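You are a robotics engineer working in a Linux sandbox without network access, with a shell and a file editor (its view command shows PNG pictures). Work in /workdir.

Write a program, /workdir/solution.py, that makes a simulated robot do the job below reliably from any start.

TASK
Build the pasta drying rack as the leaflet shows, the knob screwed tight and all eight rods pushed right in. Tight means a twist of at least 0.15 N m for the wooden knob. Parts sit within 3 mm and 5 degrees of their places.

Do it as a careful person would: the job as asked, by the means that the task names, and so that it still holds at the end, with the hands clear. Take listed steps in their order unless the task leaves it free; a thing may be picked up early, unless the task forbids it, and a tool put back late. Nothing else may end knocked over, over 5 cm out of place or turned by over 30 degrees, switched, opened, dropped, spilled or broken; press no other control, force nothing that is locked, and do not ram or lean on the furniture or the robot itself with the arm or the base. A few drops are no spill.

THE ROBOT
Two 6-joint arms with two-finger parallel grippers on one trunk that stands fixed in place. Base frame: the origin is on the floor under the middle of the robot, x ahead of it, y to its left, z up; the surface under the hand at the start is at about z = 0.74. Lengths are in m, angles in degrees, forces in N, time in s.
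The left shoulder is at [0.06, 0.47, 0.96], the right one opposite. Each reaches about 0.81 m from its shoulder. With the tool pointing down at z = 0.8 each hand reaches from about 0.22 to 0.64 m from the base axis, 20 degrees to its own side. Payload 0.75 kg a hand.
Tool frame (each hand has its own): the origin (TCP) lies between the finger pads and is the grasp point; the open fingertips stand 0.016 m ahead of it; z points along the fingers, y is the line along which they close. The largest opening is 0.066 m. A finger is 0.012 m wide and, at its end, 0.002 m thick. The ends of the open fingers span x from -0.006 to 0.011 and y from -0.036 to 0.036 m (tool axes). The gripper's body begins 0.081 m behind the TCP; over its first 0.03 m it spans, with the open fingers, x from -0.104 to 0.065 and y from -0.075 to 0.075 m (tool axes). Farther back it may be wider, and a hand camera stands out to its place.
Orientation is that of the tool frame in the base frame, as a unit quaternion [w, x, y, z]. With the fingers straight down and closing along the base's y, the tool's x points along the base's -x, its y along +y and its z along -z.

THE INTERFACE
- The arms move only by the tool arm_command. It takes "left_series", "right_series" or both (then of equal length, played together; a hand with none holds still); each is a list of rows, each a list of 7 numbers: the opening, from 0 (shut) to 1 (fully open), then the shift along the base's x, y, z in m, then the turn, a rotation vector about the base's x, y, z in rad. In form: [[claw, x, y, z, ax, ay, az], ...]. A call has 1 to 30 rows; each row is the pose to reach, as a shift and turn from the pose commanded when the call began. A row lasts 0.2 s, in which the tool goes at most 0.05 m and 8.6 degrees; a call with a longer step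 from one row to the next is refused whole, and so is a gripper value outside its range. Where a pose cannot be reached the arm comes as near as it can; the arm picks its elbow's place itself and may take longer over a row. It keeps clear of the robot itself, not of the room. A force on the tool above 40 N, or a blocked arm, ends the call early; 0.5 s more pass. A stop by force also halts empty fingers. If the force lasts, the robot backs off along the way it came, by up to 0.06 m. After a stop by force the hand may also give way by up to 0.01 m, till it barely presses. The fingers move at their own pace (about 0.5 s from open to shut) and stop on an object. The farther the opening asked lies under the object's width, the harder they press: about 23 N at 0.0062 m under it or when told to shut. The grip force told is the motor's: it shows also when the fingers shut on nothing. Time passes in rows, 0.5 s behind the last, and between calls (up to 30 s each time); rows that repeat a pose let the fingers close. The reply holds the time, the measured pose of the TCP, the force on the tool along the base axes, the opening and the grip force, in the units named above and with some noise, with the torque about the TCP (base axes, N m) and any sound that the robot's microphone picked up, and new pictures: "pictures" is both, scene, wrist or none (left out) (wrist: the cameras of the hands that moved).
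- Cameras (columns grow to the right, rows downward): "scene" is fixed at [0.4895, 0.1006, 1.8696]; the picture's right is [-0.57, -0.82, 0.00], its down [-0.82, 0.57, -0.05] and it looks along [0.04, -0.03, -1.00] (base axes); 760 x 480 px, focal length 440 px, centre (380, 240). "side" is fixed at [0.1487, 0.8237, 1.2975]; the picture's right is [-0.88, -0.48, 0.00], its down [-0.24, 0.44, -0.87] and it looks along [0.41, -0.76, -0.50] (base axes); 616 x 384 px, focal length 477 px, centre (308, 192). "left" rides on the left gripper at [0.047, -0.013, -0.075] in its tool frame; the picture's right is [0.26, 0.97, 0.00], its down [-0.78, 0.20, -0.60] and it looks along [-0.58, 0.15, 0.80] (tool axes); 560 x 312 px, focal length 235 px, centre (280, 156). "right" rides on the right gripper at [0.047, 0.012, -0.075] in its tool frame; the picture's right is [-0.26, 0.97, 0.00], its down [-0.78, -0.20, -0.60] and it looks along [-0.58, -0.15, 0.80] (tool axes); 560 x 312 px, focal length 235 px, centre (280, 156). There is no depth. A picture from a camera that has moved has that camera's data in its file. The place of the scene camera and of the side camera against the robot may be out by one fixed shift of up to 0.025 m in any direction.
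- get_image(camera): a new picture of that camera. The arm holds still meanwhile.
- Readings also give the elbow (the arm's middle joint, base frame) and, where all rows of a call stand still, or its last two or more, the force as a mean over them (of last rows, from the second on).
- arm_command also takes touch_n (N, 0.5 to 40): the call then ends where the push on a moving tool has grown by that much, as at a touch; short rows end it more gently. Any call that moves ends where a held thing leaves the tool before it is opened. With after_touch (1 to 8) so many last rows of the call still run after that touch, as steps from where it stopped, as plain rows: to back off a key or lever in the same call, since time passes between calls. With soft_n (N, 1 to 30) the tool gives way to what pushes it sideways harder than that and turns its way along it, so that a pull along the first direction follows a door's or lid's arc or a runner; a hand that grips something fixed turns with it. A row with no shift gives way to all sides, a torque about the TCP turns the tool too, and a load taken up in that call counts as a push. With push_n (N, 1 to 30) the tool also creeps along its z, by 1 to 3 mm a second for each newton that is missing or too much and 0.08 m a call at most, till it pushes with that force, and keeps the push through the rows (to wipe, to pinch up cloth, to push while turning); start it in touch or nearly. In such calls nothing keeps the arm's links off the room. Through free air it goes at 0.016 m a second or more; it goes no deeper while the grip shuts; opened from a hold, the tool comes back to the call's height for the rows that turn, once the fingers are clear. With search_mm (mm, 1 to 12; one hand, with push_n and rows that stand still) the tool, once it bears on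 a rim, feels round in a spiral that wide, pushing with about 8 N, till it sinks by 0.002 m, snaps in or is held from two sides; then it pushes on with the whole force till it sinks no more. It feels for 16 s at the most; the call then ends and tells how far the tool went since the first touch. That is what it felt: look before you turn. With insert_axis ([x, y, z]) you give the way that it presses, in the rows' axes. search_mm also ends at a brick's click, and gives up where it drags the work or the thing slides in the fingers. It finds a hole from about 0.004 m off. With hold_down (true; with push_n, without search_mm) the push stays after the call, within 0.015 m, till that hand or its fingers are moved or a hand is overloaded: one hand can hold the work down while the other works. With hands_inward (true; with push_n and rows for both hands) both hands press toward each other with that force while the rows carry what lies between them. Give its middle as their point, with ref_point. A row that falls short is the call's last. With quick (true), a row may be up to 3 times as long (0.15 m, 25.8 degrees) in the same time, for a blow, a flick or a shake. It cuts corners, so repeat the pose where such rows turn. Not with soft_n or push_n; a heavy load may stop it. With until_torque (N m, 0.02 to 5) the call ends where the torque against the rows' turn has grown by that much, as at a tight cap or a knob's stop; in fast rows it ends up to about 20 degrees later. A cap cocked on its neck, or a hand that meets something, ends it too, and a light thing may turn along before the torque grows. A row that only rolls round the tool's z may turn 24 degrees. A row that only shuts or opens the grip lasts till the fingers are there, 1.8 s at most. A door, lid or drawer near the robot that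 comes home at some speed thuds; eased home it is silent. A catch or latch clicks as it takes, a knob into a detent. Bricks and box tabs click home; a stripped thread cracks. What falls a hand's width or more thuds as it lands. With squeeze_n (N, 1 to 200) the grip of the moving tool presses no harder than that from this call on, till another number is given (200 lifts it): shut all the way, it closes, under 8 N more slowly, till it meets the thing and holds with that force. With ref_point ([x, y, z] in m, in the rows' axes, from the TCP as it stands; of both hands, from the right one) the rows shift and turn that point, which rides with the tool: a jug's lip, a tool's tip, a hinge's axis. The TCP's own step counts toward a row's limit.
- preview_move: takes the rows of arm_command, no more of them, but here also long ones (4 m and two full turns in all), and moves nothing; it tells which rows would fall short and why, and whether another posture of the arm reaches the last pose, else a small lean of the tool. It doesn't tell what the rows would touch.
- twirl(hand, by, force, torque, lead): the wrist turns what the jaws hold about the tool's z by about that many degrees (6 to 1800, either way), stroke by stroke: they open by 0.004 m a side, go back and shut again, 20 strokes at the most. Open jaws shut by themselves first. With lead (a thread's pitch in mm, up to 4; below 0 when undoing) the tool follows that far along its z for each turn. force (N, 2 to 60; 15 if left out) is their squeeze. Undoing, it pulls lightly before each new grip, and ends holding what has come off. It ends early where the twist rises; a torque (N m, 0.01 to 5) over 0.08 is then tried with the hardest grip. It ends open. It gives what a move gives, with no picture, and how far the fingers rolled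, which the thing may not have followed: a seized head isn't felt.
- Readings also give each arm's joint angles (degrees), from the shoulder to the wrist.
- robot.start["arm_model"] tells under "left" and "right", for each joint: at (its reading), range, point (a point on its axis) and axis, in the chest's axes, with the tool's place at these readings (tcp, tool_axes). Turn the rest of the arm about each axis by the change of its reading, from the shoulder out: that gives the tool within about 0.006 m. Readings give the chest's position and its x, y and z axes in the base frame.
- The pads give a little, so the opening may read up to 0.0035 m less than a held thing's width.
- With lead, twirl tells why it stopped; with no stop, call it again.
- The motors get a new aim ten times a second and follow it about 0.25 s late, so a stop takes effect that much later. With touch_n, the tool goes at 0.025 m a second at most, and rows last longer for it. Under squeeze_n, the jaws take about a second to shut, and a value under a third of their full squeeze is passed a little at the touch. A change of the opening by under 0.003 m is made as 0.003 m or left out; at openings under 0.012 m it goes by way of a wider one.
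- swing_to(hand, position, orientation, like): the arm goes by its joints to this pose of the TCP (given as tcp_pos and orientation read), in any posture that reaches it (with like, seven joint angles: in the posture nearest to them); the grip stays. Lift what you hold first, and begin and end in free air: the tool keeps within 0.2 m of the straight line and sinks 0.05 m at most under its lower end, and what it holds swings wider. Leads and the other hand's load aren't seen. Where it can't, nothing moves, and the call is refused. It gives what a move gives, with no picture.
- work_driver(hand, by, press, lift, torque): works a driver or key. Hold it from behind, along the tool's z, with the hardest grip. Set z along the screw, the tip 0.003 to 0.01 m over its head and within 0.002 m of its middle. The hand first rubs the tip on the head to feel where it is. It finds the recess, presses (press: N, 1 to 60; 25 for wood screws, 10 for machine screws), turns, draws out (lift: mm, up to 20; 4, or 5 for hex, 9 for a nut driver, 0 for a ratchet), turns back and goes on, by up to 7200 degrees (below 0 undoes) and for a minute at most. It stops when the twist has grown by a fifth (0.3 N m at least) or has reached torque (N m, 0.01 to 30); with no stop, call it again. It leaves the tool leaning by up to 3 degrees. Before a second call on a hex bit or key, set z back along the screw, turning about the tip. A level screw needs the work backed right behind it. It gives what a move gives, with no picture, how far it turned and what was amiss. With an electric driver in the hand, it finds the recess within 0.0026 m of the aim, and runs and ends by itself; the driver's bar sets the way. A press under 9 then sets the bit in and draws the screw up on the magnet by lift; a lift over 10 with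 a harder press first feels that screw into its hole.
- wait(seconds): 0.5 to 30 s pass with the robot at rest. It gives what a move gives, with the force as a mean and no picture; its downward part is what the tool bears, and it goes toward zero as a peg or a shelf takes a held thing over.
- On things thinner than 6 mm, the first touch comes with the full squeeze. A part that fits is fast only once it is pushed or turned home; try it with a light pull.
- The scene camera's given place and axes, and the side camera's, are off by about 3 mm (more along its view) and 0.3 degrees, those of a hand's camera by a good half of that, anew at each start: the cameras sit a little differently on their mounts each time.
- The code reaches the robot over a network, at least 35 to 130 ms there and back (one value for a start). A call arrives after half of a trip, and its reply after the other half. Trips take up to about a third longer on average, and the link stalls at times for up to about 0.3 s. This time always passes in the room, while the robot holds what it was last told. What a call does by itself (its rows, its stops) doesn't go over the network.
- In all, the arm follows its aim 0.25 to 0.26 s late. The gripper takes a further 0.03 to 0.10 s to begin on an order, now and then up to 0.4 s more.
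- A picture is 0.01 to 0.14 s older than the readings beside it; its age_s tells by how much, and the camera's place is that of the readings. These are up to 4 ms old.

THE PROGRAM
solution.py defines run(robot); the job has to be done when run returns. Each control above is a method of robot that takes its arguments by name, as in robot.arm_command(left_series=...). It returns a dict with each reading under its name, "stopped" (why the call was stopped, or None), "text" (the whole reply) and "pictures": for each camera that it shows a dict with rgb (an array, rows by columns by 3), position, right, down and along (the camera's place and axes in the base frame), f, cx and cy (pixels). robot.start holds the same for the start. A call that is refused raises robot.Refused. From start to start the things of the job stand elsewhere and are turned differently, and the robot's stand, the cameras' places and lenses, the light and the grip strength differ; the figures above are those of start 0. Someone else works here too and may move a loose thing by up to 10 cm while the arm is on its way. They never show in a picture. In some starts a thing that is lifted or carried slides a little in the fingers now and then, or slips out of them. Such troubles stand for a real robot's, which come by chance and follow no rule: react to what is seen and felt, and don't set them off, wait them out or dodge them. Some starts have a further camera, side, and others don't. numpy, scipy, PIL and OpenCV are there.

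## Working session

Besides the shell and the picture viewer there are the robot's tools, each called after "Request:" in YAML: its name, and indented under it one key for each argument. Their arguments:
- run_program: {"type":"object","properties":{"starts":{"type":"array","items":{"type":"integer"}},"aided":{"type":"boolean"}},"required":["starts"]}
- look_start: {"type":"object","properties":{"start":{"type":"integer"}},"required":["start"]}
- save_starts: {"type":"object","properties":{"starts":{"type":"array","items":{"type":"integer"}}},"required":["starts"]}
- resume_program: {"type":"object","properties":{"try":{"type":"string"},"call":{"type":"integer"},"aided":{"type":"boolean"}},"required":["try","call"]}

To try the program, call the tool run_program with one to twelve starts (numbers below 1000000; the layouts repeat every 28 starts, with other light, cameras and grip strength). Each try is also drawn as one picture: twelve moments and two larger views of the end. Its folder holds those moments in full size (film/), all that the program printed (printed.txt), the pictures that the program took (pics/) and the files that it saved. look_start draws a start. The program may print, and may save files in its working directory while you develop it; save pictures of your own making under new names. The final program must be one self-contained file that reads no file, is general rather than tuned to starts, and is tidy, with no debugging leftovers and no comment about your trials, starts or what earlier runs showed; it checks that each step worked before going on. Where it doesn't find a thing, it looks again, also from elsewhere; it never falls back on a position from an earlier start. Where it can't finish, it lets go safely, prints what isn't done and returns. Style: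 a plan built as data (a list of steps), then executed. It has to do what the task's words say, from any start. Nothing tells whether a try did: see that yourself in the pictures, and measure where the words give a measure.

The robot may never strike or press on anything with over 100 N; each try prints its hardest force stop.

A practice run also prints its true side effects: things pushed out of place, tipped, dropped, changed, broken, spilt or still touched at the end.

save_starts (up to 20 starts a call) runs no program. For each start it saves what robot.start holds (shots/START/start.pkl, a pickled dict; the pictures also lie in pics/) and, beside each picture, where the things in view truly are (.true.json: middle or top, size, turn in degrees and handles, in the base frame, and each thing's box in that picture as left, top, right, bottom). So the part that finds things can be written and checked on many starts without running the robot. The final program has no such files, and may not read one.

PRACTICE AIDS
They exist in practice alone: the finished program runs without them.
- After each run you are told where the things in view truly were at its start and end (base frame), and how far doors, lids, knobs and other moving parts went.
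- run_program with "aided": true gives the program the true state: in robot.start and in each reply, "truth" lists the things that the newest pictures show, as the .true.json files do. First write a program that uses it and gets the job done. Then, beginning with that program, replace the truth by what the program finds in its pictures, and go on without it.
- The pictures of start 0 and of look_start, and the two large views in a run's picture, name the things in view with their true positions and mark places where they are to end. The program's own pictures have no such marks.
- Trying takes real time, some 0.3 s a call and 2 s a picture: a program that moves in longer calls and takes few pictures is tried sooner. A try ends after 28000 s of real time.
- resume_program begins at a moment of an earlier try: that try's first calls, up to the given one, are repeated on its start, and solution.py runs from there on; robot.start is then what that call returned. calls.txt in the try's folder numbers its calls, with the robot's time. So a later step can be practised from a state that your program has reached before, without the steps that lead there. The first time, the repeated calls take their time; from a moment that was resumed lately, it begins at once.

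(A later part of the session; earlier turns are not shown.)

```bash
cd /workdir/dev/src; cat 20_shapes.py 30_fit.py 35_space.py
```

```text
# ---------------------------------------------------------------- what the parts look like

BEVEL = 0.0002


def placed(pose, boxes):
    return [(pose @ at, half) for at, half in boxes]


class Shape:
    """The edges of a thing and boxes round its bulk, in its own axes."""

    def __init__(self):
        self.edges, self.sharp = np.zeros((0, 4, 3)), np.zeros(0, bool)
        self.solids, self.bulk = [], []

    def line(self, a, b, face, other_face, sharp=True):
        """An edge between two faces; one that is not sharp shows only where it is the outline."""
        self.edges = np.append(self.edges, [[a, b, face, other_face]], 0)
        self.sharp = np.append(self.sharp, sharp)
        return self

    def fill(self, at, half, core=1.0):
        """A box round some of the bulk; its core hides what lies behind it."""
        self.bulk.append((at, np.array(half)))
        self.solids.append((at, np.array(half) * core))
        return self

    def box(self, hx, hy, low, high, at=Pose()):
        self.fill(at @ Pose((0, 0, (low + high) / 2)), (hx, hy, (high - low) / 2))
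        hx, hy = hx - BEVEL, hy - BEVEL
        corners = [(hx, hy), (-hx, hy), (-hx, -hy), (hx, -hy)]
        sides = np.array([EY, -EX, -EY, EX]) @ at.R.T
        up = at.R[:, 2]
        for i, (a, b) in enumerate(zip(corners, corners[1:] + corners[:1])):
            self.line(at((*a, high)), at((*b, high)), sides[i], up)
            self.line(at((*a, low)), at((*a, high)), sides[i], sides[i - 1])
            self.line(at((*a, low)), at((*b, low)), sides[i], -up)
        return self

    def rim(self, at, radius, corners):
        """The mouth of a hole, seen from the side that the z of 'at' points to."""
        angles = (np.arange(corners + 1) + 0.5) * 2 * np.pi / corners
        points = at(np.c_[np.cos(angles), np.sin(angles), 0 * angles] * radius / np.cos(np.pi / corners))
            self.line(a, b, at.R[:, 2], at.R[:, 2])
        return self

    def lathe(self, profile, facets=24):
        """A turned piece, from its radii and heights going up."""
        points = np.array([(0, 0, profile[0][1])] + [(r, 0, z) for r, z in profile] + [(0, 0, profile[-1][1])])
        normals = unit(np.cross(EY, np.diff(points, axis=0)))
        for angle, i in itertools.product(np.arange(facets) * 2 * np.pi / facets, range(1, len(profile) + 1)):
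            here, before, between, after = (rz(angle + step * np.pi / facets) for step in (0, -1, 1, 2))
            self.line(here @ points[i], after @ points[i], between @ normals[i - 1], between @ normals[i],
                      sharp=normals[i - 1] @ normals[i] < 0.7)
            if i < len(profile):
                self.line(here @ points[i], here @ points[i + 1], before @ normals[i], between @ normals[i], sharp=False)
        for ((r, low), (s, high)), angle in itertools.product(zip(profile, profile[1:]), np.arange(3) * np.pi / 3):
            half = np.array([0.87 * min(r, s), 0.5 * min(r, s), (high - low) / 2 + 0.0003])
            self.solids.append((Pose((0, 0, (low + high) / 2), rz(angle)), half))
        radius, low, high = points[:, 0].max(), profile[0][1], profile[-1][1]
        self.bulk.append((Pose((0, 0, (low + high) / 2)), np.array([radius, radius, (high - low) / 2])))
        return self

    def add(self, shape, at):
        self.edges = np.append(self.edges, np.concatenate([at(shape.edges[:, :2]), shape.edges[:, 2:] @ at.R.T], 1), 0)
        self.sharp = np.append(self.sharp, shape.sharp)
        self.solids += placed(at, shape.solids)
        self.bulk += placed(at, shape.bulk)
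        return self

    def outline(self, eye, gap):
        """Points on the edges that face the eye, 'gap' radians apart, their directions, and the points per edge."""
        sight = unit(eye - self.edges[:, 0])
        one, other = (sight * self.edges[:, 2]).sum(1), (sight * self.edges[:, 3]).sum(1)
        a, b = self.edges[np.where(self.sharp, np.maximum(one, other) > 0.04, one * other < 0), :2].transpose(1, 0, 2)
        sight = eye - (a + b) / 2
        counts = np.minimum(np.linalg.norm(np.cross(b - a, sight), axis=1) / (sight ** 2).sum(1) / gap, 60)
        ends = np.cumsum(counts)
        marks = np.arange(0.5, counts.sum())
        edge = np.searchsorted(ends, marks)
        share = (ends[edge] - marks) / counts[edge]
        return b[edge] + (a - b)[edge] * share[:, None], unit(b - a)[edge], np.maximum(counts[edge], 4)


FOOT_HALF, FOOT_HEIGHT, SOCKET_HALF = 0.075, 0.024, 0.0094
POST_HALF, TENON_HALF, TENON_LENGTH, NECK_HALF = 0.012, 0.009, 0.019, 0.007
POST_SHOULDER, NECK_TOP, STUD_TOP, STUD_RADIUS = 0.165, 0.236, 0.251, 0.0024
HOLDER_HALF, HOLDER_HEIGHT = 0.04, 0.03
HUB_HALF, HUB_HEIGHT, BORE_HALF, ROD_HOLE = 0.03, 0.026, 0.0078, 0.0063
SPACER_HALF, SPACER_HEIGHT = 0.014, 0.022
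KNOB_PROFILE = [(0.0102, 0), (0.0102, 0.007), (0.0146, 0.012), (0.0159, 0.017), (0.016, 0.0243), (0.0119, 0.031)]
ROD_RADIUS, ROD_LENGTH, ROD_DEPTH, ROD_REST_HEIGHT, ROD_PITCH = 0.006, 0.17, 0.018, 0.02, 0.04


def bored(half, height, bore_turn=0.0):
    shape = Shape().box(half, half, 0, height)
    shape.rim(Pose((0, 0, height), rz(bore_turn)), BORE_HALF, 4)
    return shape.rim(Pose((0, 0, 0), rz(bore_turn) @ rx(np.pi)), BORE_HALF, 4)


def rod_hole(i):
    """The mouth of a hub's i-th hole, with z pointing out of it."""
    return Pose(R=rz(i * np.pi / 2)) @ Pose((HUB_HALF, 0, HUB_HEIGHT / 2), ry(np.pi / 2))


def hub_shape(bore_turn):
    shape = bored(HUB_HALF, HUB_HEIGHT, bore_turn)
    for i in range(4):
        shape.rim(rod_hole(i), ROD_HOLE, 16)
    return shape


def finger_shape(opening):
    """The finger edges that the hand's own camera sees against the room."""
    shape = Shape()
    lines = np.array([[(5.8, 1.9, 23.2), (12.7, 14.7, -9.2)], [(3.7, 1.65, 20.85), (-1.7, 1.55, 20.55)],
                      [(-3.4, 1.4, 22.2), (-16.1, 4.7, -14.9)]]) / 1000
    for side, (a, b) in itertools.product((1, -1), lines + opening / 2 * EY):
        shape.line(a * (1, side, 1), b * (1, side, 1), -UP, -UP)
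    return shape


FINGER_HULLS = [
    np.array([(7, 0.5, 23), (-5.5, 0.5, 23), (7, 3, 23), (-5.5, 3, 23), (20, 27, -40), (20, 5, -40),
              (-24, 6, -40), (-24, 27, -40), (-34, 6, -70), (-34, 27, -70)]) / 1000,
    np.array([(x, y, z) for x, z in ((20, -36), (24.5, -44), (24.5, -51), (21, -58), (15, -70), (0, -70))
              for y in (6, 28)]) / 1000]

SHAPES = {
    "foot": Shape().box(FOOT_HALF, FOOT_HALF, 0, FOOT_HEIGHT).rim(Pose((0, 0, FOOT_HEIGHT)), SOCKET_HALF, 4),
    "holder": Shape().box(HOLDER_HALF, HOLDER_HALF, 0, HOLDER_HEIGHT),
    "post": Shape().box(TENON_HALF, TENON_HALF, -TENON_LENGTH, 0).box(POST_HALF, POST_HALF, 0, POST_SHOULDER)
                   .box(NECK_HALF, NECK_HALF, POST_SHOULDER, NECK_TOP)
                   .lathe([(STUD_RADIUS, NECK_TOP + 0.002), (STUD_RADIUS, STUD_TOP)], 12),
    "pale hub": hub_shape(0),
    "dark hub": hub_shape(np.pi / 4),
    "spacer": bored(SPACER_HALF, SPACER_HEIGHT),
    "knob": Shape().lathe(KNOB_PROFILE),
    "rod": Shape().lathe([(ROD_RADIUS, -ROD_LENGTH / 2), (ROD_RADIUS, ROD_LENGTH / 2)]),
    "leaflet": Shape().box(0.002, 0.21, 0, 0.32, Pose(R=ry(35 * DEG)))
                      .fill(Pose(R=ry(35 * DEG)) @ Pose((0.025, 0, 0.16)), (0.035, 0.218, 0.17), 0.05),
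    "rest": Shape().fill(Pose((0, 0, 0.002)), (0.065, 0.08, 0.002))
                   .fill(Pose((0.06, 0, 0.009)), (0.006, 0.08, 0.009), 0.5)
                   .fill(Pose((-0.06, 0, 0.009)), (0.006, 0.08, 0.009), 0.5),
}
IN_HOLDER = Pose((0, 0, HOLDER_HEIGHT))
ON_REST = [Pose((0, (i - 1.5) * ROD_PITCH, ROD_REST_HEIGHT), ry(np.pi / 2)) for i in range(4)]
SHAPES["post in holder"] = Shape().add(SHAPES["holder"], Pose()).add(SHAPES["post"], IN_HOLDER)
SHAPES["rods on rest"] = functools.reduce(lambda shape, at: shape.add(SHAPES["rod"], at), ON_REST, Shape())


# ---------------------------------------------------------------- fitting shapes to pictures

class Unknown:
    """Numbers to be found, each with the spread that is expected of it."""

    def __init__(self, spread):
        self.spread = np.maximum(np.array(spread, float), 1e-7)
        self.value = np.zeros(len(self.spread))
        self.expected = np.zeros(len(self.spread))
        self.doubt = np.diag(self.spread ** 2)


def spread(across, along, tip, spin):
    """Spread of a pose: shifts across and along its z in mm, turns across and about its z in degrees."""
    return np.r_[np.array([across, across, along]) / 1000, np.array([tip, tip, spin]) * DEG]


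def carried(offset):
    """Turns a small step of a pose into the step of what is fixed to it at this offset."""
    return np.block([[offset.R.T, -offset.R.T @ skew(offset.p)], [np.zeros((3, 3)), offset.R.T]])


class Guess:
    """A pose that depends on unknowns, and on the pose of a parent if it has one."""

    def __init__(self, base, own=None, parent=None, terms=()):
        self.base, self.parent = base, parent
        self.own = None if own is None else Unknown(own)
        self.terms = list(terms) + ([] if own is None else [(self.own, np.eye(6))])

    def relative(self):
        return self.base.nudged(sum((M @ unknown.value for unknown, M in self.terms), np.zeros(6)))

    def pose(self):
        return self.relative() if self.parent is None else self.parent.pose() @ self.relative()

    def dependence(self):
        if self.parent is None:
            return self.terms
        return self.terms + [(unknown, carried(self.relative()) @ M) for unknown, M in self.parent.dependence()]


def hidden(eye, points, solids):
    """Which points lie behind or in one of the boxes."""
    blocked = np.zeros(len(points), bool)
    for at, half in solids:
        start, way = at.local(eye), (points - eye) @ at.R
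        way = np.where(np.abs(way) < 1e-9, 1e-9, way)
        near, far = (0.0003 - half - start) / way, (half - 0.0003 - start) / way
        enter, leave = np.minimum(near, far).max(1), np.maximum(near, far).min(1)
        blocked |= (enter < leave) & (enter < 1) & (enter > 0)
    return blocked


class View:
    """One picture and the pose of its camera."""

    def __init__(self, picture, camera):
        self.image = cv2.GaussianBlur(picture["rgb"].astype(np.float32), (0, 0), 0.7)
        self.f = picture["f"]
        self.centre = np.array([picture["cx"], picture["cy"]]) - 0.5
        self.camera = camera
        self.clear = np.zeros(self.image.shape[:2], np.uint8)
        self.clear[3:-3, 3:-3] = 1
        self.solids, self.hands, self.maps = [], {}, {}
        dx, dy = (cv2.Sobel(self.image, cv2.CV_32F, *order, scale=0.125) for order in ((1, 0), (0, 1)))
        self.tensor = [cv2.GaussianBlur((a * b).sum(2), (0, 0), 0.8) for a, b in ((dx, dx), (dx, dy), (dy, dy))]
        self.grain = max(2.0, 1.3 * float(np.sqrt(np.median(self.tensor[0] + self.tensor[2]))))

    def project(self, points, camera=None):
        seen = (camera or self.camera).local(points)
        return seen[..., :2] / np.maximum(seen[..., 2:], 1e-3) * self.f + self.centre

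    def rays(self, pixels):
        pixels = np.atleast_2d(pixels)
        return np.c_[(pixels - self.centre) / self.f, np.ones(len(pixels))] @ self.camera.R.T

    def shows(self, pixels):
        rows, columns = self.clear.shape
        return self.clear[np.clip(pixels[..., 1] + 0.5, 0, rows - 1).astype(int),
                          np.clip(pixels[..., 0] + 0.5, 0, columns - 1).astype(int)] > 0

    def mask_fingers(self, tool, opening):
        covered = np.zeros_like(self.clear)
        for hull, side in itertools.product(FINGER_HULLS, (1, -1)):
            pixels = self.project(tool((hull + opening / 2 * EY) * (1, side, 1)))
            cv2.fillConvexPoly(covered, cv2.convexHull(np.round(pixels).astype(np.int32)), 1)
        self.clear &= 1 - cv2.dilate(covered, np.ones((5, 5), np.uint8))

    def edge_map(self, reach):
        """For eight directions, how near each pixel is to an edge across that direction."""
        if reach not in self.maps:
            xx, xy, yy = self.tensor
            layers = []
            for angle in np.arange(8) * np.pi / 8:
                lead = np.maximum(np.cos(2 * angle) * (xx - yy) + np.sin(2 * angle) * 2 * xy - 0.6 * (xx + yy), 0) * 2.5
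                layer = (lead / (lead + (2 * self.grain) ** 2) * self.clear).astype(np.float32)
                if reach > 1:
                    layer = cv2.dilate(cv2.blur(layer, (3, 3)), np.ones((reach | 1, reach | 1), np.uint8))
                    layer = cv2.GaussianBlur(layer, (0, 0), reach / 2.5)
                layer = np.where(self.clear > 0, layer, 0.6 * layer + 0.15)
                layers.append(layer.astype(np.float16))
            self.maps[reach] = np.array(layers)
        return self.maps[reach]

    def find_edges(self, pixels, normals, reach):
        """How far along each normal the likeliest edge lies, and how clear it is."""
        steps = np.arange(-reach - 1, reach + 1.01, 0.5)
        along = normals[:, ::-1] * (1, -1)
        profile = 0
        for offset in (-1.5, 0, 1.5):
            grid = ((pixels + offset * along)[:, None] + normals[:, None] * steps[:, None]).astype(np.float32)
            profile = profile + cv2.remap(self.image, grid[..., 0], grid[..., 1], cv2.INTER_LINEAR,
                                          borderMode=cv2.BORDER_REPLICATE) / 3
        slope = np.linalg.norm(profile[:, 2:] - profile[:, :-2], axis=2)
        before, here, after = slope[:, :-2], slope[:, 1:-1], slope[:, 2:]
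        clarity = here ** 2 / (here ** 2 + (1.5 * self.grain) ** 2) * ((here >= before) & (here > after))
        k = (clarity * here ** 0.25 * np.exp(-0.5 * (steps[2:-2] / (0.6 * reach)) ** 2)).argmax(1)
        pick = np.arange(len(k)), k
        bend = np.minimum(before[pick] - 2 * here[pick] + after[pick], -1e-6)
        distance = steps[2:-2][k] + np.clip(0.25 * (before[pick] - after[pick]) / bend, -0.5, 0.5)
        return distance, clarity[pick] * self.shows(pixels + normals * distance[:, None])


class Fit:
    """Finds the unknowns for which the shapes' edges lie on the pictures' edges.

    Each sighting is (view, guess of its camera, [(name, shape, guess of its pose), ...]).
    """

    def __init__(self, sightings):
        self.sightings = sightings
        self.slots, size = {}, 0
        for _, camera, bodies in sightings:
            for guess in [camera] + [body[2] for body in bodies]:
                for unknown, _ in guess.dependence():
                    if unknown not in self.slots:
                        self.slots[unknown] = slice(size, size + len(unknown.spread))
                        size += len(unknown.spread)
        self.spread = np.concatenate([unknown.spread for unknown in self.slots])
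        self.random = np.random.default_rng(0)
        self.match, self.seen, self.score = {}, {}, 0.0

    def get(self):
        return np.concatenate([unknown.value - unknown.expected for unknown in self.slots]) / self.spread

    def put(self, x):
        for unknown, slot in self.slots.items():
            unknown.value = unknown.expected + x[slot] * unknown.spread

    def samples(self, view, camera, bodies, gap):
        """Visible edge points: pixels, normals, their change with the unknowns, body names, points per edge."""
        eye = camera.pose()
        poses = [guess.pose() for _, _, guess in bodies]
        solids = view.solids + [(pose @ at, half) for pose, body in zip(poses, bodies) for at, half in body[1].solids]
        found = []
        for (name, shape, guess), pose in zip(bodies, poses):
            local, ways, counts = shape.outline(pose.local(eye.p), gap / view.f)
            points = pose(local)
            keep = (eye.local(points)[:, 2] > 0.015) & view.shows(view.project(points, eye))
            keep[keep] = ~hidden(eye.p, points[keep], solids)
            local, ways, counts, seen = local[keep], ways[keep], counts[keep], eye.local(points[keep])
            lens = np.zeros((len(seen), 2, 3))
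            lens[:, 0, 0] = lens[:, 1, 1] = 1
            lens[:, :, 2] = -seen[:, :2] / seen[:, 2:]
            lens *= view.f / seen[:, 2, None, None]
            moved = lens @ (eye.R.T @ pose.R)
            by_body = np.concatenate([moved, np.cross(local[:, None], moved)], 2)
            by_camera = -np.concatenate([lens, np.cross(seen[:, None], lens)], 2)
            J = np.zeros((len(seen), 2, len(self.spread)))
            for change, source in ((by_body, guess), (by_camera, camera)):
                for unknown, M in source.dependence():
                    J[..., self.slots[unknown]] += change @ (M * unknown.spread)
            normals = unit(np.einsum("nij,nj->ni", moved, ways))[:, ::-1] * (1, -1)
            found.append((view.project(points[keep], eye), normals, J, np.full(len(seen), name), counts))
        return [np.concatenate(column) for column in zip(*found)]

    def refine(self, reaches=(4, 3, 2, 2)):
        x = self.get()
        for reach in reaches:
            rows = []
            for view, camera, bodies in self.sightings:
                pixels, normals, J, names, counts = self.samples(view, camera, bodies, 3)
                if len(pixels):
                    rows.append((*view.find_edges(pixels, normals, reach), np.einsum("ni,nij->nj", normals, J), names, counts))
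            if not rows:
                self.match, self.seen, self.score = {}, {}, -np.inf
                return self
            distance, clarity, J, names, counts = (np.concatenate(column) for column in zip(*rows))
            step, width = np.zeros(len(x)), reach / 3.5
            for _ in range(6):
                weight = clarity ** 2 / (1 + ((distance - J @ step) / width) ** 2) ** 2 / (0.4 * width ** 2 + 0.02 * counts)
                H = J.T @ (J * weight[:, None]) + np.eye(len(x))
                step = np.linalg.solve(H, J.T @ (weight * distance) - x)
            x = x + step
            self.put(x)
        agree = clarity * np.exp(-0.5 * ((distance - J @ step) / 0.7) ** 2)
        self.match = {name: float(agree[names == name].mean()) for name in set(names)}
        self.seen = {name: float(agree[names == name].sum()) for name in set(names)}
        self.score = float((agree - 0.25).sum() - x @ x / 2)
        doubt = np.linalg.inv(H) * np.outer(self.spread, self.spread)
        for unknown, slot in self.slots.items():
            unknown.doubt = doubt[slot, slot]
        return self

    def candidates(self, count):
        """A few different values of the unknowns that suit the pictures, by a narrowing random search."""
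        x0 = self.get()
        parts = [(view, *self.samples(view, camera, bodies, 5)[:3]) for view, camera, bodies in self.sightings]
        parts = [part for part in parts if len(part[1])]
        if not parts:
            return []
        J = np.concatenate([np.einsum("ni,nij->nj", part[2], part[3]) for part in parts])
        gains, axes = np.linalg.eigh(J.T @ J / len(J))
        gains = np.sqrt(np.maximum(gains, 1e-9))
        swarm = self.random.normal(size=(2500, len(x0))) * self.random.uniform(0.3, 1.3, (2500, 1))
        for reach in [r for r in (16, 8, 4) if r < gains[-1]] + [4, 2, 2, 1]:
            score = -(swarm ** 2).sum(1) / 2
            for view, pixels, normals, slope in parts:
                layers = view.edge_map(reach)
                moved = pixels + 0.5 + ((swarm - x0) @ slope.reshape(-1, len(x0)).T).reshape(len(swarm), -1, 2)
                layer = np.round(np.arctan2(normals[:, 1], normals[:, 0]) / (np.pi / 8)).astype(int) % 8
                score += layers[layer, np.clip(moved[..., 1], 0, layers.shape[1] - 1).astype(int),
                                np.clip(moved[..., 0], 0, layers.shape[2] - 1).astype(int)].sum(1, dtype=np.float32)
            swarm, best = swarm[np.argsort(-score)[:400]], []
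            while len(swarm) and len(best) < 24:
                best.append(swarm[0])
                swarm = swarm[np.linalg.norm((swarm - swarm[0]) @ axes * gains, axis=1) > 0.6 * reach + 0.6]
            best = np.array(best)
            jitter = self.random.normal(size=(1200, len(x0))) * np.minimum(0.5, 0.4 * reach / gains) @ axes.T
            swarm = np.vstack([best, best[(len(best) * self.random.random(1200) ** 2).astype(int)] + jitter])
        return list(best[:count])

    def search(self, count=4):
        results = []
        for x in [self.get()] + self.candidates(count):
            self.put(x)
            results.append((self.refine((4, 2.5, 2)).score, self.get()))
        self.put(max(results, key=lambda result: result[0])[1])
        return self.refine((2, 2))


# ---------------------------------------------------------------- keeping clear of things

def span(x, y, z):
    """A box from its limits in mm."""
    limits = np.array([sorted(x), sorted(y), sorted(z)]) / 1000
    return Pose(limits.mean(1)), (limits[:, 1] - limits[:, 0]) / 2


HAND_BODY = [span((-27, 27), (-76, 76), (-108, -78)), span((-33, 33), (-35, 35), (-215, -108)),
             span((-108, -52), (-24, 24), (-150, -96)), span((-52, -27), (-15, 15), (-150, -112)),
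             span((27, 66), (-25, 25), (-104, -72))]
FINGER = [((-25, 25), (5, 29), (-78, -30)), ((-18, 17), (1, 22), (-30, -8)), ((-12, 12), (0, 14), (-8, 8)),
          ((-8, 8), (0, 8), (8, 15)), ((-6, 6), (0, 4), (15, 20))]
WRIST_BAND = 12 * DEG


def finger_boxes(opening):
    return [span(x, side * (np.array(y) + opening * 500), z) for side in (1, -1) for x, y, z in FINGER]


def limb(a, b, half):
    z = unit(b - a)
    y = unit([-z[1], z[0] + 1e-9, 0])
    return Pose((a + b) / 2, np.array([skew(y) @ z, y, z]).T), np.array([half, half, norm(b - a) / 2 + 0.02])


def arm_boxes(arm, q, opening):
    """Boxes round the upper arm, the forearm, the hand's body and its fingers."""
    tool, points, _ = arm.chain.frames(q)
    points = points + arm.shift
    return [limb(points[1], points[2], 0.05), limb(points[2], points[3], 0.038)] + \
        placed(tool.shifted(arm.shift), HAND_BODY + finger_boxes(opening))


def stacked(boxes):
    return np.array([at.p for at, _ in boxes]), np.array([at.R for at, _ in boxes]), np.array([half for _, half in boxes])


def gaps_between(mine, theirs, most=0.08):
    """For each box of one stack, a lower bound on its distance from another stack; below 0 they overlap."""
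    (p, R, a), (o, S, b) = mine, theirs
    beyond = np.maximum(np.abs(np.einsum("mij,nmi->nmj", S, p[:, None] - o)) - b, 0)
    i, j = np.nonzero(np.linalg.norm(beyond, axis=2) - np.linalg.norm(a, axis=1)[:, None] < most)
    A, B = R[i].transpose(0, 2, 1), S[j].transpose(0, 2, 1)
    crossed = A[:, :, None, [1, 2, 0]] * B[:, None, :, [2, 0, 1]] - A[:, :, None, [2, 0, 1]] * B[:, None, :, [1, 2, 0]]
    axes = np.concatenate([A, B, unit(crossed.reshape(-1, 9, 3) + 1e-9)], 1)
    apart = np.abs(axes @ (o[j] - p[i])[..., None]) - np.abs(axes @ R[i]) @ a[i][..., None] - np.abs(axes @ S[j]) @ b[j][..., None]
    gaps = np.full(len(p), most)
    np.minimum.at(gaps, i, apart.max(1)[:, 0])
    return gaps


class Space:
    """The room that one arm has, with its fingers at an opening and perhaps a load."""

    SWEEP = np.array([0.65, 0.65, 0.5, 0.25, 0.3, 0.15])

    def __init__(self, arm, opening, obstacles, load=()):
        self.arm = arm
        self.kit = stacked([(at, half + 0.006) for at, half in HAND_BODY] + finger_boxes(opening) + list(load))
        self.obstacles = stacked(obstacles)
        self.low = np.maximum(arm.chain.low + 7 * DEG, np.array([-100, -70, 18, -180, -98, -180]) * DEG) + arm.zero
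        self.high = np.minimum(arm.chain.high - 1.5 * DEG, np.array([100, 90, 155, 168, 114, 168]) * DEG) + arm.zero

    def gaps(self, q):
        tool, points, _ = self.arm.chain.frames(q)
        points = points + self.arm.shift
        limbs = stacked([limb(points[1], points[2], 0.056), limb(points[2], points[3], 0.044)])
        kit = tool(self.kit[0]) + self.arm.shift, tool.R @ self.kit[1], self.kit[2]
        return gaps_between([np.concatenate(pair) for pair in zip(limbs, kit)], self.obstacles)

    def gap(self, q):
        return self.gaps(q).min()

    def awkward(self, q):
        """How near the joints are to a straight wrist, a straight elbow or their limits."""
        shortfalls = np.r_[(30 * DEG - abs(q[4])) / (10 * DEG), (58 * DEG - q[2]) / (14 * DEG),
                           1 - np.minimum(q - self.low, self.high - q) / (15 * DEG)]
        return float((np.maximum(shortfalls, 0) ** 2).sum())

    def rate(self, poses, least=0.0015, limit=np.inf):
        """The cost of passing through the poses in the best posture, and the joint angles at each; or None."""
        best = None
        for first in self.arm.postures(poses[0]):
            chain = [first]
            for pose in poses[1:]:
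                chain += [q for q in self.arm.postures(pose) if q[4] * first[4] > 0 and np.abs(q - chain[-1]).max() < 1.3]
            if len(chain) < len(poses) or not all(self.allows(q) and abs(q[4]) > WRIST_BAND for q in chain):
                continue
            cost = max(map(self.awkward, chain))
            if cost < limit:
                gaps = np.min([self.gaps(q) for q in chain], 0)
                cost += (max(0, 0.02 - gaps[:2 + len(HAND_BODY)].min()) / 0.01) ** 2
                if gaps.min() > least and cost < limit:
                    best, limit = (cost, chain), cost
        return best

    def allows(self, q):
        return bool(np.all(q > self.low) and np.all(q < self.high))

    def length(self, a, b):
        return np.linalg.norm((b - a) * self.SWEEP, axis=-1)

    def advance(self, a, b, margin):
        """The share of the way from a to b that keeps the margin."""
        length, share, good = max(self.length(a, b), 1e-6), 0.0, 0.0
        while True:
            spare = self.gap(a + (b - a) * share) - margin(a + (b - a) * share)
            if spare < 0 or share == 1:
                return good if spare < 0 else 1.0
            good, share = share, min(1.0, share + max(0.7 * spare, 0.008) / length)

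    def route(self, start, goal, clearance=0.025):
        """Joint angles to pass, in straight joint moves, by two random trees that grow together."""
        ends = [(q, self.gap(q) - 0.002) for q in (start, goal)]

        def margin(q):
            return min(clearance, *(gap + 0.15 * self.length(q, end) for end, gap in ends))

        def cleared(a, b):
            return self.advance(a, b, margin) == 1

        if cleared(start, goal):
            return [start, goal]
        random = np.random.default_rng(1)
        trees = [[[start]], [[goal]]]
        for count in range(900):
            grown, other = trees[count % 2], trees[1 - count % 2]
            middle = start + (goal - start) * random.random()
            aim = middle + random.normal(size=6) * random.uniform(0.02, 0.1 + count / 1500) / self.SWEEP
            aim, tips = np.clip(aim - (0, 0.15, 0, 0, 0, 0), self.low, self.high), []
            for tree in (grown, other):
                branch = tree[int(np.argmin(self.length(np.array([way[-1] for way in tree]), aim)))]
                share = self.advance(branch[-1], aim, margin)
                if share == 0:
                    break
                aim = branch[-1] + (aim - branch[-1]) * share
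                tree.append(branch + [aim])
                tips.append(tree[-1])
            if len(tips) == 2 and share == 1:
                path = tips[0] + tips[1][-2::-1]
                return self.shortened(path if count % 2 == 0 else path[::-1], cleared, random)
        raise Trouble(f"the {self.arm.name} arm finds no free way")

    def shortened(self, path, cleared, random):
        for _ in range(40):
            if len(path) > 2:
                i, j = sorted(random.choice(len(path) - 1, 2, replace=False))
                a, b = (path[k] + (path[k + 1] - path[k]) * np.clip(random.uniform(-0.5, 1.5), 0, 1) for k in (i, j))
                if cleared(a, b):
                    path = path[:i + 1] + [a, b] + path[j + 1:]
                    path = path[:1] + [q for before, q in zip(path, path[1:]) if self.length(before, q) > 1e-9]
        kept = path[:1]
        for q, after in zip(path[1:], path[2:]):
            if not cleared(kept[-1], after):
                kept.append(q)
        return kept + path[-1:]

    def travel(self, path):
        """Moves the arm along a route; where the wrist is nearly straight it has to go by its joints."""
        arm, run = self.arm, []
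        arm.force = np.zeros(3)
        for a, b in zip(path, path[1:]):
            count = int(max(self.length(a, b) / 0.04, np.abs(b - a).max() / (7 * DEG))) + 1
            run += [a + (b - a) * (i + 1) / count for i in range(count)]
        stretches = [(straight, list(part)) for straight, part in
                     itertools.groupby(zip([arm.aim] + run, run), lambda step: min(abs(q[4]) for q in step) < WRIST_BAND)]
        for straight, steps in stretches:
            stretch = [q for _, q in steps]
            stopped = any(arm.swing(q) for q in stretch[::-5][::-1]) if straight else arm.follow(stretch)
            if stopped or np.abs(arm.q - arm.aim).max() > 12 * DEG:
                arm.rest()
                raise Trouble(f"the {arm.name} arm was held up on its way")
```

```bash
cd /workdir/dev/src; cat 40_world.py 45_search.py 50_calibrate.py
```

```text
# ---------------------------------------------------------------- what the robot knows of the room

TABLE = 0.74
FURNITURE = [span((100, 1400), (-1200, 1200), (300, 1000 * TABLE)), span((-300, 190), (-700, 700), (300, 850))]
VIEW_JITTER = spread(0.6, 0.6, 0.13, 0.13)
GRIP_DEPTH = 0.008
PLAY = {"post": spread(0.2, 0.4, 0.7, 1.0), "pale hub": spread(0.25, 0.4, 0.5, 1.2), "dark hub": spread(0.25, 0.5, 0.5, 1.2),
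        "spacer": spread(0.25, 0.4, 0.5, 1.2), "knob": spread(0.5, 2, 2, 0), "rod": spread(0.2, 2, 1.2, 0)}


def camera_pose(picture):
    U, _, V = np.linalg.svd(np.array([picture["right"], picture["down"], picture["along"]], float).T)
    return Pose(picture["position"], U @ V)


class Thing:
    """A thing on the table, or carried by a hand or another thing, from which its place then counts."""

    def __init__(self, name, place):
        self.name, self.place, self.carrier, self.seat = name, place, None, None
        self.missing, self.tumbled, self.order = False, False, None
        self.kind = name.rstrip("0123456789 ")
        self.shape = SHAPES[self.kind]

    @property
    def pose(self):
        return self.place if self.carrier is None else self.carrier.pose @ self.place

    @property
    def arm(self):
        return self.carrier if isinstance(self.carrier, Arm) else None

    def rests_on(self, other):
        return self is other or isinstance(self.carrier, Thing) and self.carrier.rests_on(other)

    def pose_in(self, view):
        return view.tools[self.arm.name] @ self.place if self.arm else self.pose

    def hand_over(self, carrier, seat=None):
        pose = self.pose
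        self.carrier, self.seat = carrier, seat
        self.place = pose if carrier is None else carrier.pose.inv() @ pose

    def freedom(self, wide):
        """The unknown of its place, and how that moves it; 'wide' widens the ways in which it can slide."""
        if self.arm:
            swivel = 2.0 * wide if self.kind == "knob" else 0.7
            unknown = Unknown(np.r_[np.array([1.5 * wide, 0.5, 1.5 * wide]) / 1000, np.array([swivel, 1.5 * wide, swivel]) * DEG])
            return unknown, carried(self.place.shifted(-GRIP_DEPTH * UP))
        if self.carrier is None:
            height, tip = (2 * wide, 1.5 * wide) if self.tumbled else (0.8, 0.7 if self.kind == "post" else 0.3)
            spin = min(wide * max(1.0, 0.05 / self.shape.bulk[0][1].max()), 15)
            return Unknown(spread(2 * wide, height, tip, spin)), carried(Pose(R=self.place.R))
        unknown = Unknown(PLAY[self.kind] * ((1, 1, 1, wide, wide, 1) if self.kind == "post" else (1, 1, wide, 1, 1, 1)))
        pivot = Pose((0, 0, ROD_LENGTH / 2 * np.sign(self.place.p @ self.place.R[:, 2]) if self.kind == "rod" else 0))
        unknown.expected = np.linalg.solve(carried(pivot), self.place.step_to(self.seat))
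        return unknown, carried(pivot)


class Shot:
    """A picture with the joint readings of its moment."""

    def __init__(self, world, name, picture):
        self.name, self.picture = name, picture
        self.joints = {hand: arm.read_q() for hand, arm in world.arms.items()}
        self.openings = {hand: arm.opening for hand, arm in world.arms.items()}
        if name in HANDS:
            chain, q = world.arms[name].chain, self.joints[name]
            tool, read = camera_pose(picture) @ world.told_mounts[name].inv(), chain.pose(q)
            J = chain.jacobian(q, read.p)
            miss = np.r_[tool.p - read.p, rotvec(tool.R @ read.R.T)]
            self.joints[name] = q + J.T @ np.linalg.solve(J @ J.T + 1e-4 * np.eye(6), miss)


class World:
    """Where the cameras and the things are."""

    def __init__(self, link):
        self.link = link
        self.arms = {hand: Arm(link, hand) for hand in HANDS}
        pictures = link.reading["pictures"]
        self.told_mounts = {hand: arm.read_pose().inv() @ camera_pose(pictures[hand]) for hand, arm in self.arms.items()}
        self.mounts = dict(self.told_mounts)
        self.overhead = camera_pose(pictures["scene"])
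        self.things = {}

    def all(self, kind):
        return [thing for thing in self.things.values() if thing.kind == kind]

    def nearest_arm(self, point):
        return min(self.arms.values(), key=lambda arm: norm(arm.chain.shoulder - point))

    def other(self, arm):
        return next(other for other in self.arms.values() if other is not arm)

    def held(self, arm):
        return [thing for thing in self.things.values() if thing.arm is arm]

    def shoot(self, name):
        return Shot(self, name, self.link.call("get_image", camera=name)["pictures"][name])

    def view(self, shot):
        """The shot as the present calibration explains it."""
        joints = {hand: shot.joints[hand] + arm.zero for hand, arm in self.arms.items()}
        tools = {hand: arm.chain.pose(joints[hand]).shifted(arm.shift) for hand, arm in self.arms.items()}
        view = View(shot.picture, tools[shot.name] @ self.mounts[shot.name] if shot.name in HANDS else self.overhead)
        view.name, view.tools, view.joints = shot.name, tools, joints
        for hand, arm in self.arms.items():
            if hand == shot.name:
                view.mask_fingers(tools[hand], shot.openings[hand])
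            else:
                view.solids += arm_boxes(arm, joints[hand], shot.openings[hand])
        return view

    def look(self, name):
        return self.view(self.shoot(name))

    def screened(self, view, sought):
        """The view in which all things but the sought ones only hide what is behind them."""
        view = copy.copy(view)
        view.solids = view.solids + [box for thing in self.things.values() if thing not in sought and not thing.missing
                                     for box in placed(thing.pose_in(view), thing.shape.solids)]
        return view

    def sighting(self, view, camera, guesses):
        return self.screened(view, guesses), camera, [(thing.name, thing.shape, guess) for thing, guess in guesses.items()]

    def locate(self, views, things, wide=1.0):
        """Fits the things to the views, as the first view's arm has it; the fit's 'places' are the result."""
        things = list(things)
        for thing in things:
            if isinstance(thing.carrier, Thing) and thing.carrier not in things:
                things.append(thing.carrier)
        guesses = {thing: Guess(thing.place, terms=[thing.freedom(wide)]) for thing in things}
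        for thing, guess in guesses.items():
            guess.parent = guesses.get(thing.carrier)
        cameras = {name: Unknown(spread(1.5, 1.5, 0.25, 0.25)) for name in {view.name for view in views} - {views[0].name}}
        sightings = []
        for view in views:
            here = {thing: Guess(thing.place, None, Guess(view.tools[thing.arm.name]), guess.terms) if thing.arm else guess
                    for thing, guess in guesses.items()}
            terms = [(cameras[view.name], np.eye(6))] if view.name in cameras else []
            sightings.append(self.sighting(view, Guess(view.camera, terms=terms), here))
        fit = Fit(sightings).search()
        fit.places = {thing: guess.relative() for thing, guess in guesses.items()}
        note("locate", [v.name for v in views], wide, {t.name: (round(fit.match.get(t.name, 0), 2), round(fit.seen.get(t.name, 0)), (g.terms[0][0].value / spread(1, 1, 1, 1)).round(1).tolist()) for t, g in guesses.items()})
        keep_fit(fit, "locate")
        return fit

    def see(self, views, wanted, others=(), wides=(1.0, 4.0)):
        """Updates the things' places from the views; tells whether the wanted ones were found."""
        for wide in wides:
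            fit = self.locate(views, [*wanted, *others], wide)
            if all(fit.match.get(thing.name, 0) > 0.5 and fit.seen[thing.name] > 10 for thing in wanted):
                for thing, place in fit.places.items():
                    thing.place = place
                return True
        return False

    def obstacles(self, arm, ignore=(), other_at=None):
        """Boxes round all that the arm has to keep clear of."""
        other = self.other(arm)
        boxes = FURNITURE + [box for thing in self.things.values() if not thing.arm and thing not in ignore
                             for box in placed(thing.pose, thing.shape.bulk)]
        for q in [other.aim] if other_at is None else other_at:
            boxes += [(at, half + 0.006) for at, half in arm_boxes(other, q, other.opening)]
            boxes += [box for thing in self.held(other) for box in placed(other.tool(q) @ thing.place, thing.shape.bulk)]
        return boxes

    def space(self, arm, ignore=(), opening=None, other_at=None):
        load = [box for thing in self.held(arm) if thing not in ignore for box in placed(thing.place, thing.shape.bulk)]
        return Space(arm, arm.opening if opening is None else opening, self.obstacles(arm, ignore, other_at), load)

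    def travel(self, arm, q):
        """Moves the arm to the joint angles, and the other arm out of its way first."""
        if self.space(arm).gap(q) < min(0.02, self.space(arm, other_at=[]).gap(q)):
            self.park(self.other(arm))
        try:
            path = self.space(arm).route(arm.aim, q)
        except Trouble:
            self.park(self.other(arm))
            path = self.space(arm).route(arm.aim, q, 0.012)
        self.space(arm).travel(path)

    def park(self, arm):
        """Draws the arm back to its own side, out of the overhead camera's way."""
        pose = Pose((0.27, arm.chain.shoulder[1] * 1.1, 1.08), tool_axes(-arm.chain.sense * 15 * DEG, 30 * DEG))
        q, space = arm.solve(pose, np.zeros(6)), self.space(arm)
        if np.abs(q - arm.aim).max() > 6 * DEG:
            space.travel(space.route(arm.aim, q))

    def sight(self, arm, point, azimuth, tilt, roll, distance):
        """Takes a picture with the hand's camera from about this direction, or None where the arm has no room."""
        space, side = self.space(arm), arm.chain.sense
        for farther, steeper in itertools.product((0, 0.04, 0.08), (0, 12, 24, 36)):
            R = tool_axes(heading(point - arm.chain.shoulder) + side * azimuth * DEG, (tilt + steeper) * DEG, side * roll * DEG)
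            for q in arm.postures(Pose(point - R @ (-0.04, 0, distance + farther), R)):
                if space.allows(q) and q[4] > 20 * DEG and space.gap(q) > 0.05:
                    self.travel(arm, q)
                    return self.shoot(arm.name)
        return None


# ---------------------------------------------------------------- searching the table

WORK_AREA = np.array([(0.22, -0.72), (0.95, 0.72)])
ANY = 9.0


def tint(brightness, redness, yellowness):
    """Ranges of a colour's brightness, red over green and green over blue, as logarithms against the table's."""
    return np.array([brightness, redness, yellowness]).T


PALE = tint((0.2, ANY), (-0.17, -0.03), (-0.2, 0.03))
REDDISH = tint((-1.0, 0.0), (0.17, 0.45), (-0.2, 0.25))
BORE = tint((-ANY, -0.8), (-ANY, ANY), (-ANY, ANY)), Shape().box(0.003, 0.003, HUB_HEIGHT - 0.004, HUB_HEIGHT - 0.003)
COLOURS = {
    "leaflet": [(tint((-0.2, ANY), (-0.27, -0.13), (-0.4, -0.2)), None)],
    "foot": [(tint((0.2, ANY), (-0.3, -0.2), (-0.45, -0.3)), None)],
    "spacer": [(tint((-0.8, 0.5), (-0.9, -0.36), (-0.45, -0.15)), None)],
    "pale hub": [(PALE, None), BORE], "dark hub": [(REDDISH, None), BORE], "knob": [(REDDISH, None)],
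    "rods on rest": [(PALE, None)], "rod": [(PALE, None)], "post": [(PALE, None)],
    "post in holder": [
        (tint((-0.45, -0.15), (0.035, 0.11), (-0.07, 0.08)), Shape().box(HOLDER_HALF, HOLDER_HALF, 0.029, 0.03)),
        (tint((-0.3, ANY), (-0.2, -0.02), (-0.2, 0.15)), Shape().box(0.008, 0.008, 0.06, 0.25)),
        (tint((-1.0, ANY), (-0.35, -0.13), (-0.5, -0.24)), Shape().box(0.001, 0.001, 0.273, 0.279))],
}


def tints(view):
    tint = np.log(view.image + 4) @ np.array([[1 / 3, 1, 0], [1 / 3, -1, 1], [1 / 3, 0, -1]], np.float32)
    points = np.array([(x, y, TABLE) for x in np.arange(0.28, 0.75, 0.01) for y in np.arange(-0.5, 0.5, 0.01)])
    pixels = view.project(points)
    x, y = pixels[view.shows(pixels) & ~hidden(view.camera.p, points, view.solids)].round().astype(int).T
    return tint - np.median(tint[y, x], 0) if len(x) > 50 else np.zeros_like(tint)


def uncovered(view):
    """Where nothing that is known is in the way."""
    clear = view.clear.copy()
    for at, half in view.solids:
        corners = at(half * list(itertools.product((1, -1), repeat=3)))
        if view.camera.local(corners)[:, 2].min() > 0.02:
            cv2.fillConvexPoly(clear, cv2.convexHull(view.project(corners).round().astype(np.int32)), 0)
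    return clear > 0


class Search:
    """Looks all over the table in one view for a kind of thing in one way of lying, by its colours and its edges."""

    def __init__(self, view, kind, resting=Pose()):
        self.view, self.kind, self.resting = view, kind, resting
        self.random = random = np.random.default_rng(0)
        self.clear, seen = uncovered(view), tints(view)
        shape = Shape().add(SHAPES[kind], resting)
        self.size = max(half.max() for _, half in shape.bulk)
        self.patches = []
        for (low, high), part in COLOURS[kind][:None if resting.lean < 0.3 else 1]:
            apart = (seen - np.clip(seen, low, high)) / (0.1, 0.025, 0.04)
            likeness = np.where(self.clear, np.exp(-0.5 * (apart ** 2).sum(2)), 0.25)
            self.patches.append((cv2.dilate(likeness, None) if self.patches else likeness, self.within(part or shape)))
        points = self.patches[0][1]
        around = points + unit(random.normal(size=points.shape) * (1, 1, 0)) * 0.018
        self.around = around[np.linalg.norm(around[:, None, :2] - points[:, :2], axis=2).min(1) > 0.009][:70]
        lengths = np.linalg.norm(shape.edges[:, 1] - shape.edges[:, 0], axis=1)
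        chosen = random.choice(len(lengths), 200 if shape.sharp.mean() > 0.6 else 600, p=lengths / lengths.sum())
        a, b, *self.faces = shape.edges[chosen].transpose(1, 0, 2)
        self.points, self.ways, self.sharp = a + (b - a) * random.random((len(a), 1)), unit(b - a), shape.sharp[chosen]

    def within(self, shape):
        areas = np.array([np.sort(half)[1:].prod() for _, half in shape.solids])
        boxes = [shape.solids[i] for i in self.random.choice(len(areas), 1500, p=areas / areas.sum())]
        return np.array([at(half * self.random.uniform(-1, 1, 3)) for at, half in boxes])

    def pixels(self, points, places):
        """Where the points show when the thing is at each of the places (x, y, z, yaw)."""
        cos, sin, (x, y, z) = np.cos(places[:, 3:]), np.sin(places[:, 3:]), points.T
        return self.view.project(places[:, None, :3] + np.stack([cos * x - sin * y, sin * x + cos * y, z + 0 * cos], 2))

    def cells(self, pixels):
        columns, rows = np.clip(pixels + 0.5, 0, np.array(self.clear.shape[::-1]) - 1).astype(int).transpose(2, 0, 1)
        return rows, columns

    def shown(self, point):
        """The share of the thing that nothing hides when it is at the point."""
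        return self.clear[self.cells(self.pixels(self.patches[0][1], np.r_[point, 0][None]))].mean()

    def contrast(self, places):
        """How much better the colours suit in the thing than round it."""
        shares = [likeness[self.cells(self.pixels(points[:20 if i else 80], places))].mean(1)
                  for i, (likeness, points) in enumerate(self.patches)]
        shares[0] -= self.patches[0][0][self.cells(self.pixels(self.around, places))].mean(1) / len(shares)
        return np.prod(np.maximum(shares, 0) + 0.05, 0) ** (1 / len(shares))

    def edginess(self, places, reach):
        """The share of the thing's edges that have an edge of the picture near them."""
        (x, y, z), cos, sin = (self.view.camera.p - places[:, :3]).T, np.cos(places[:, 3]), np.sin(places[:, 3])
        eyes = np.c_[cos * x + sin * y, cos * y - sin * x, z]
        one, other = (eyes @ face.T - (self.points * face).sum(1) for face in self.faces)
        shown = np.where(self.sharp, np.maximum(one, other) > 0, one * other < 0)
        pixels = self.pixels(self.points, places)
        along, cells = self.pixels(self.points + 0.001 * self.ways, places) - pixels, self.cells(pixels)
        layers = np.round(np.arctan2(-along[..., 0], along[..., 1]) / (np.pi / 8)).astype(int) % 8
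        return (np.where(self.clear[cells], self.view.edge_map(reach)[(layers, *cells)], 0.3) * shown).sum(1) / (shown.sum(1) + 1)

    def best(self, area=WORK_AREA, heights=lambda places: TABLE):
        """How well the likeliest pose suits the view, from 0 to 2, and that pose; by a narrowing random search."""
        yaw = 50 * DEG if self.kind == "leaflet" else np.pi
        count = int(np.clip(60000 * np.prod(area[1] - area[0]), 3000, 60000))
        places = self.random.uniform((*area[0], 0, -yaw), (*area[1], 0, yaw), (count, 4))
        places[:, 2] = heights(places[:, :2])
        scores = np.concatenate([self.contrast(part) for part in np.array_split(places, 20)])
        places = places[np.argsort(-scores)[:count // 30]]
        for reach, step in ((4, 0.01), (4, 0.006), (2, 0.004), (2, 0.002), (1, 0.001), (1, 0)):
            places[:, :2] = np.clip(places[:, :2], *area)
            places[:, 2] = heights(places[:, :2])
            scores = self.contrast(places) + self.edginess(places, reach)
            order, best = np.argsort(-scores), []
            while len(order) and len(best) < 12:
                best.append(order[0])
                order = order[np.linalg.norm(places[order, :2] - places[order[0], :2], axis=1) > 0.012]
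            leaders = places[best]
            jitter = self.random.normal(size=(120, len(best), 4)) * np.geomspace(0.05, 5, 120)[:, None, None]
            places = (leaders + jitter * step * np.array([1, 1, 0, 0.7 / self.size])).reshape(-1, 4)
        if self.sharp.mean() < 0.6 or self.kind == "leaflet":
            return scores.max(), Pose(leaders[0, :3], rz(leaders[0, 3])) @ self.resting
        return max((self.polished(place + (0, 0, 0, spin * DEG)) for place in leaders[scores[best] > 0.7 * scores.max()][:5]
                    for spin in (0, 30, -30)), key=lambda found: found[0])

    def polished(self, place):
        start = Pose(place[:3], rz(place[3])) @ self.resting
        guess = Guess(start, terms=[(Unknown(spread(3, 0.1, 0.1, min(10, 0.6 / self.size))), carried(Pose(R=start.R)))])
        match = Fit([(self.view, Guess(self.view.camera), [(self.kind, SHAPES[self.kind], guess)])]).search(2).match
        pose = guess.pose() @ self.resting.inv()
        return self.contrast(np.r_[pose.p, pose.yaw][None])[0] + match.get(self.kind, 0), guess.pose()


# ---------------------------------------------------------------- finding the arms' and cameras' errors

ZERO_SPREAD = np.array([1.2, 0.6, 0.6, 3.0, 1.8, 3.0]) * DEG
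ARM_SPREAD = np.r_[ZERO_SPREAD, np.full(3, 0.003)]
OVERHEAD_SPREAD = spread(13, 13, 0.35, 0.35)


def lying(thing, across, spin):
    """Spread of a thing that lies on the table, in its own axes."""
    if thing.kind == "rod":
        return np.r_[np.array([across, 0.1, across]) / 1000, 0.03 * DEG, spin * DEG, 0]
    return spread(across, 0.05, 0.02, spin)


def by_arm_errors(arm, view):
    """How the hand camera's pose changes with the joints' zeros and the arm's place."""
    camera = view.camera
    J = np.c_[arm.chain.jacobian(view.joints[arm.name], camera.p - arm.shift), np.eye(6, 3)]
    return np.kron(np.eye(2), camera.R.T) @ J


class Calibration:
    """Looks at the things with all cameras and finds what makes the pictures agree."""

    SIGHTS = [("foot", 0, 10, 0, 0.24), ("rest", 0, 15, 0, 0.2), ("foot", 25, 35, -30, 0.17),
              ("foot", -30, 30, 70, 0.2), ("foot", -35, 45, 150, 0.22), ("rest", -20, 5, -80, 0.17),
              ("rest", 30, 30, 40, 0.2), ("rest", 0, 40, 150, 0.22), ("foot", 0, 20, -60, 0.28)]

    def __init__(self, world):
        self.world, self.shots = world, []
        self.marks = [thing for thing in world.things.values() if thing.kind not in ("leaflet", "rest") and not thing.missing]
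        self.doubt = np.diag(np.r_[ARM_SPREAD, ARM_SPREAD, 0.013, 0.013] ** 2)

    def find_mount(self, hand, shots):
        """The hand camera's place, from the fingers in its pictures."""
        mount = Guess(self.world.told_mounts[hand], spread(1.6, 3.0, 0.17, 0.17))
        sightings = [(View(shot.picture, mount.base), mount, [("fingers", finger_shape(shot.openings[hand]), Guess(Pose()))])
                     for shot in shots]
        if Fit(sightings).search().match.get("fingers", 0) > 0.4:
            self.world.mounts[hand] = mount.pose()

    def locate_camera(self, shot):
        """Searches for the things in one picture and learns from it; tells whether they were there."""
        world, arm = self.world, self.world.arms[shot.name]
        view = world.view(shot)
        H = np.zeros((6, 20))
        first = 9 * HANDS.index(arm.name)
        H[:, first:first + 9] = by_arm_errors(arm, view)
        H[:3, 18:] = -view.camera.R.T[:, :2]
        noise = np.diag(spread(2.5, 4, 0.5, 0.4) ** 2)
        step, root = Unknown(np.ones(6)), np.linalg.cholesky(H @ self.doubt @ H.T + noise)
        camera = Guess(view.camera, terms=[(step, root)])
        Fit([world.sighting(view, camera, {thing: Guess(thing.pose) for thing in self.marks})]).search(6)
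        fit = Fit([world.sighting(view, camera, {thing: Guess(thing.pose, lying(thing, 3, 2)) for thing in self.marks})])
        fit.refine((6, 4, 3, 2))
        note("cal view", shot.name, round(fit.score), step.value, {str(k): round(v, 2) for k, v in fit.match.items()})
        keep_fit(fit, "cal")
        if fit.score < 40:
            return False
        gain = self.doubt @ H.T @ np.linalg.inv(H @ self.doubt @ H.T + noise + root @ step.doubt @ root.T)
        change = gain @ root @ step.value
        self.doubt -= gain @ H @ self.doubt
        for i, each in enumerate(world.arms.values()):
            each.correct(change[9 * i:9 * i + 9])
        world.overhead = world.overhead.shifted((*change[18:], 0))
        for thing in world.things.values():
            thing.place = thing.place.shifted((*change[18:], 0))
        return True

    def adjust(self, reaches):
        """Fits the arms' errors, the overhead camera and the things to all pictures at once."""
        world = self.world
        errors = {hand: Unknown(ARM_SPREAD) for hand in HANDS}
        for hand, arm in world.arms.items():
            errors[hand].expected = -np.r_[arm.zero, arm.shift]
        overhead = Guess(world.overhead, OVERHEAD_SPREAD)
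        overhead.own.expected = world.overhead.step_to(camera_pose(self.shots[0].picture))
        guesses = {thing: Guess(thing.pose, lying(thing, 4, 3)) for thing in self.marks}
        sightings = []
        for view in map(world.view, self.shots):
            camera = overhead if view.name == "scene" else Guess(
                view.camera, VIEW_JITTER, terms=[(errors[view.name], by_arm_errors(world.arms[view.name], view))])
            shown = {thing: guess for thing, guess in guesses.items() if view.name in HANDS or thing.kind != "rod"}
            sightings.append(world.sighting(view, camera, shown))
        fit = Fit(sightings).refine(reaches)
        for hand, arm in world.arms.items():
            arm.correct(errors[hand].value)
        before, world.overhead = world.overhead, overhead.pose()
        for thing in world.things.values():
            ray = world.overhead.R @ before.local(thing.pose.p)
            seen = Pose(world.overhead.p + ray * (thing.pose.p[2] - world.overhead.p[2]) / ray[2], thing.pose.R)
            thing.place = guesses[thing].pose() if thing in guesses else seen
        note("adjust", {str(k): round(v, 2) for k, v in fit.match.items()}, {h: ((a.zero / DEG).round(2).tolist(), (a.shift * 1e3).round(1).tolist()) for h, a in world.arms.items()}, np.sqrt(np.mean([c.own.value ** 2 for v, c, b in fit.sightings[1:]], 0)) / spread(1, 1, 1, 1))

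    def run(self, overview):
        world = self.world
        self.shots = [overview]
        for arm in world.arms.values():
            shots = [world.shoot(arm.name)]
            self.find_mount(arm.name, shots)
            for kind, *direction in self.SIGHTS:
                if sum(shot.name == arm.name for shot in self.shots) < 6:
                    point = min((thing.pose.p for thing in world.all(kind)), key=lambda p: norm(p - arm.chain.shoulder))
                    shot = world.sight(arm, point, *direction)
                    shots += [shot] if shot else []
                    self.shots += [shot] if shot and self.locate_camera(shot) else []
            self.find_mount(arm.name, shots)
            world.park(arm)
            if sum(shot.name == arm.name for shot in self.shots) < 3:
                raise Trouble(f"the {arm.name} camera does not find the parts")
            self.adjust((8, 6, 4, 3, 2))
        self.adjust((4, 3, 2, 2))
```

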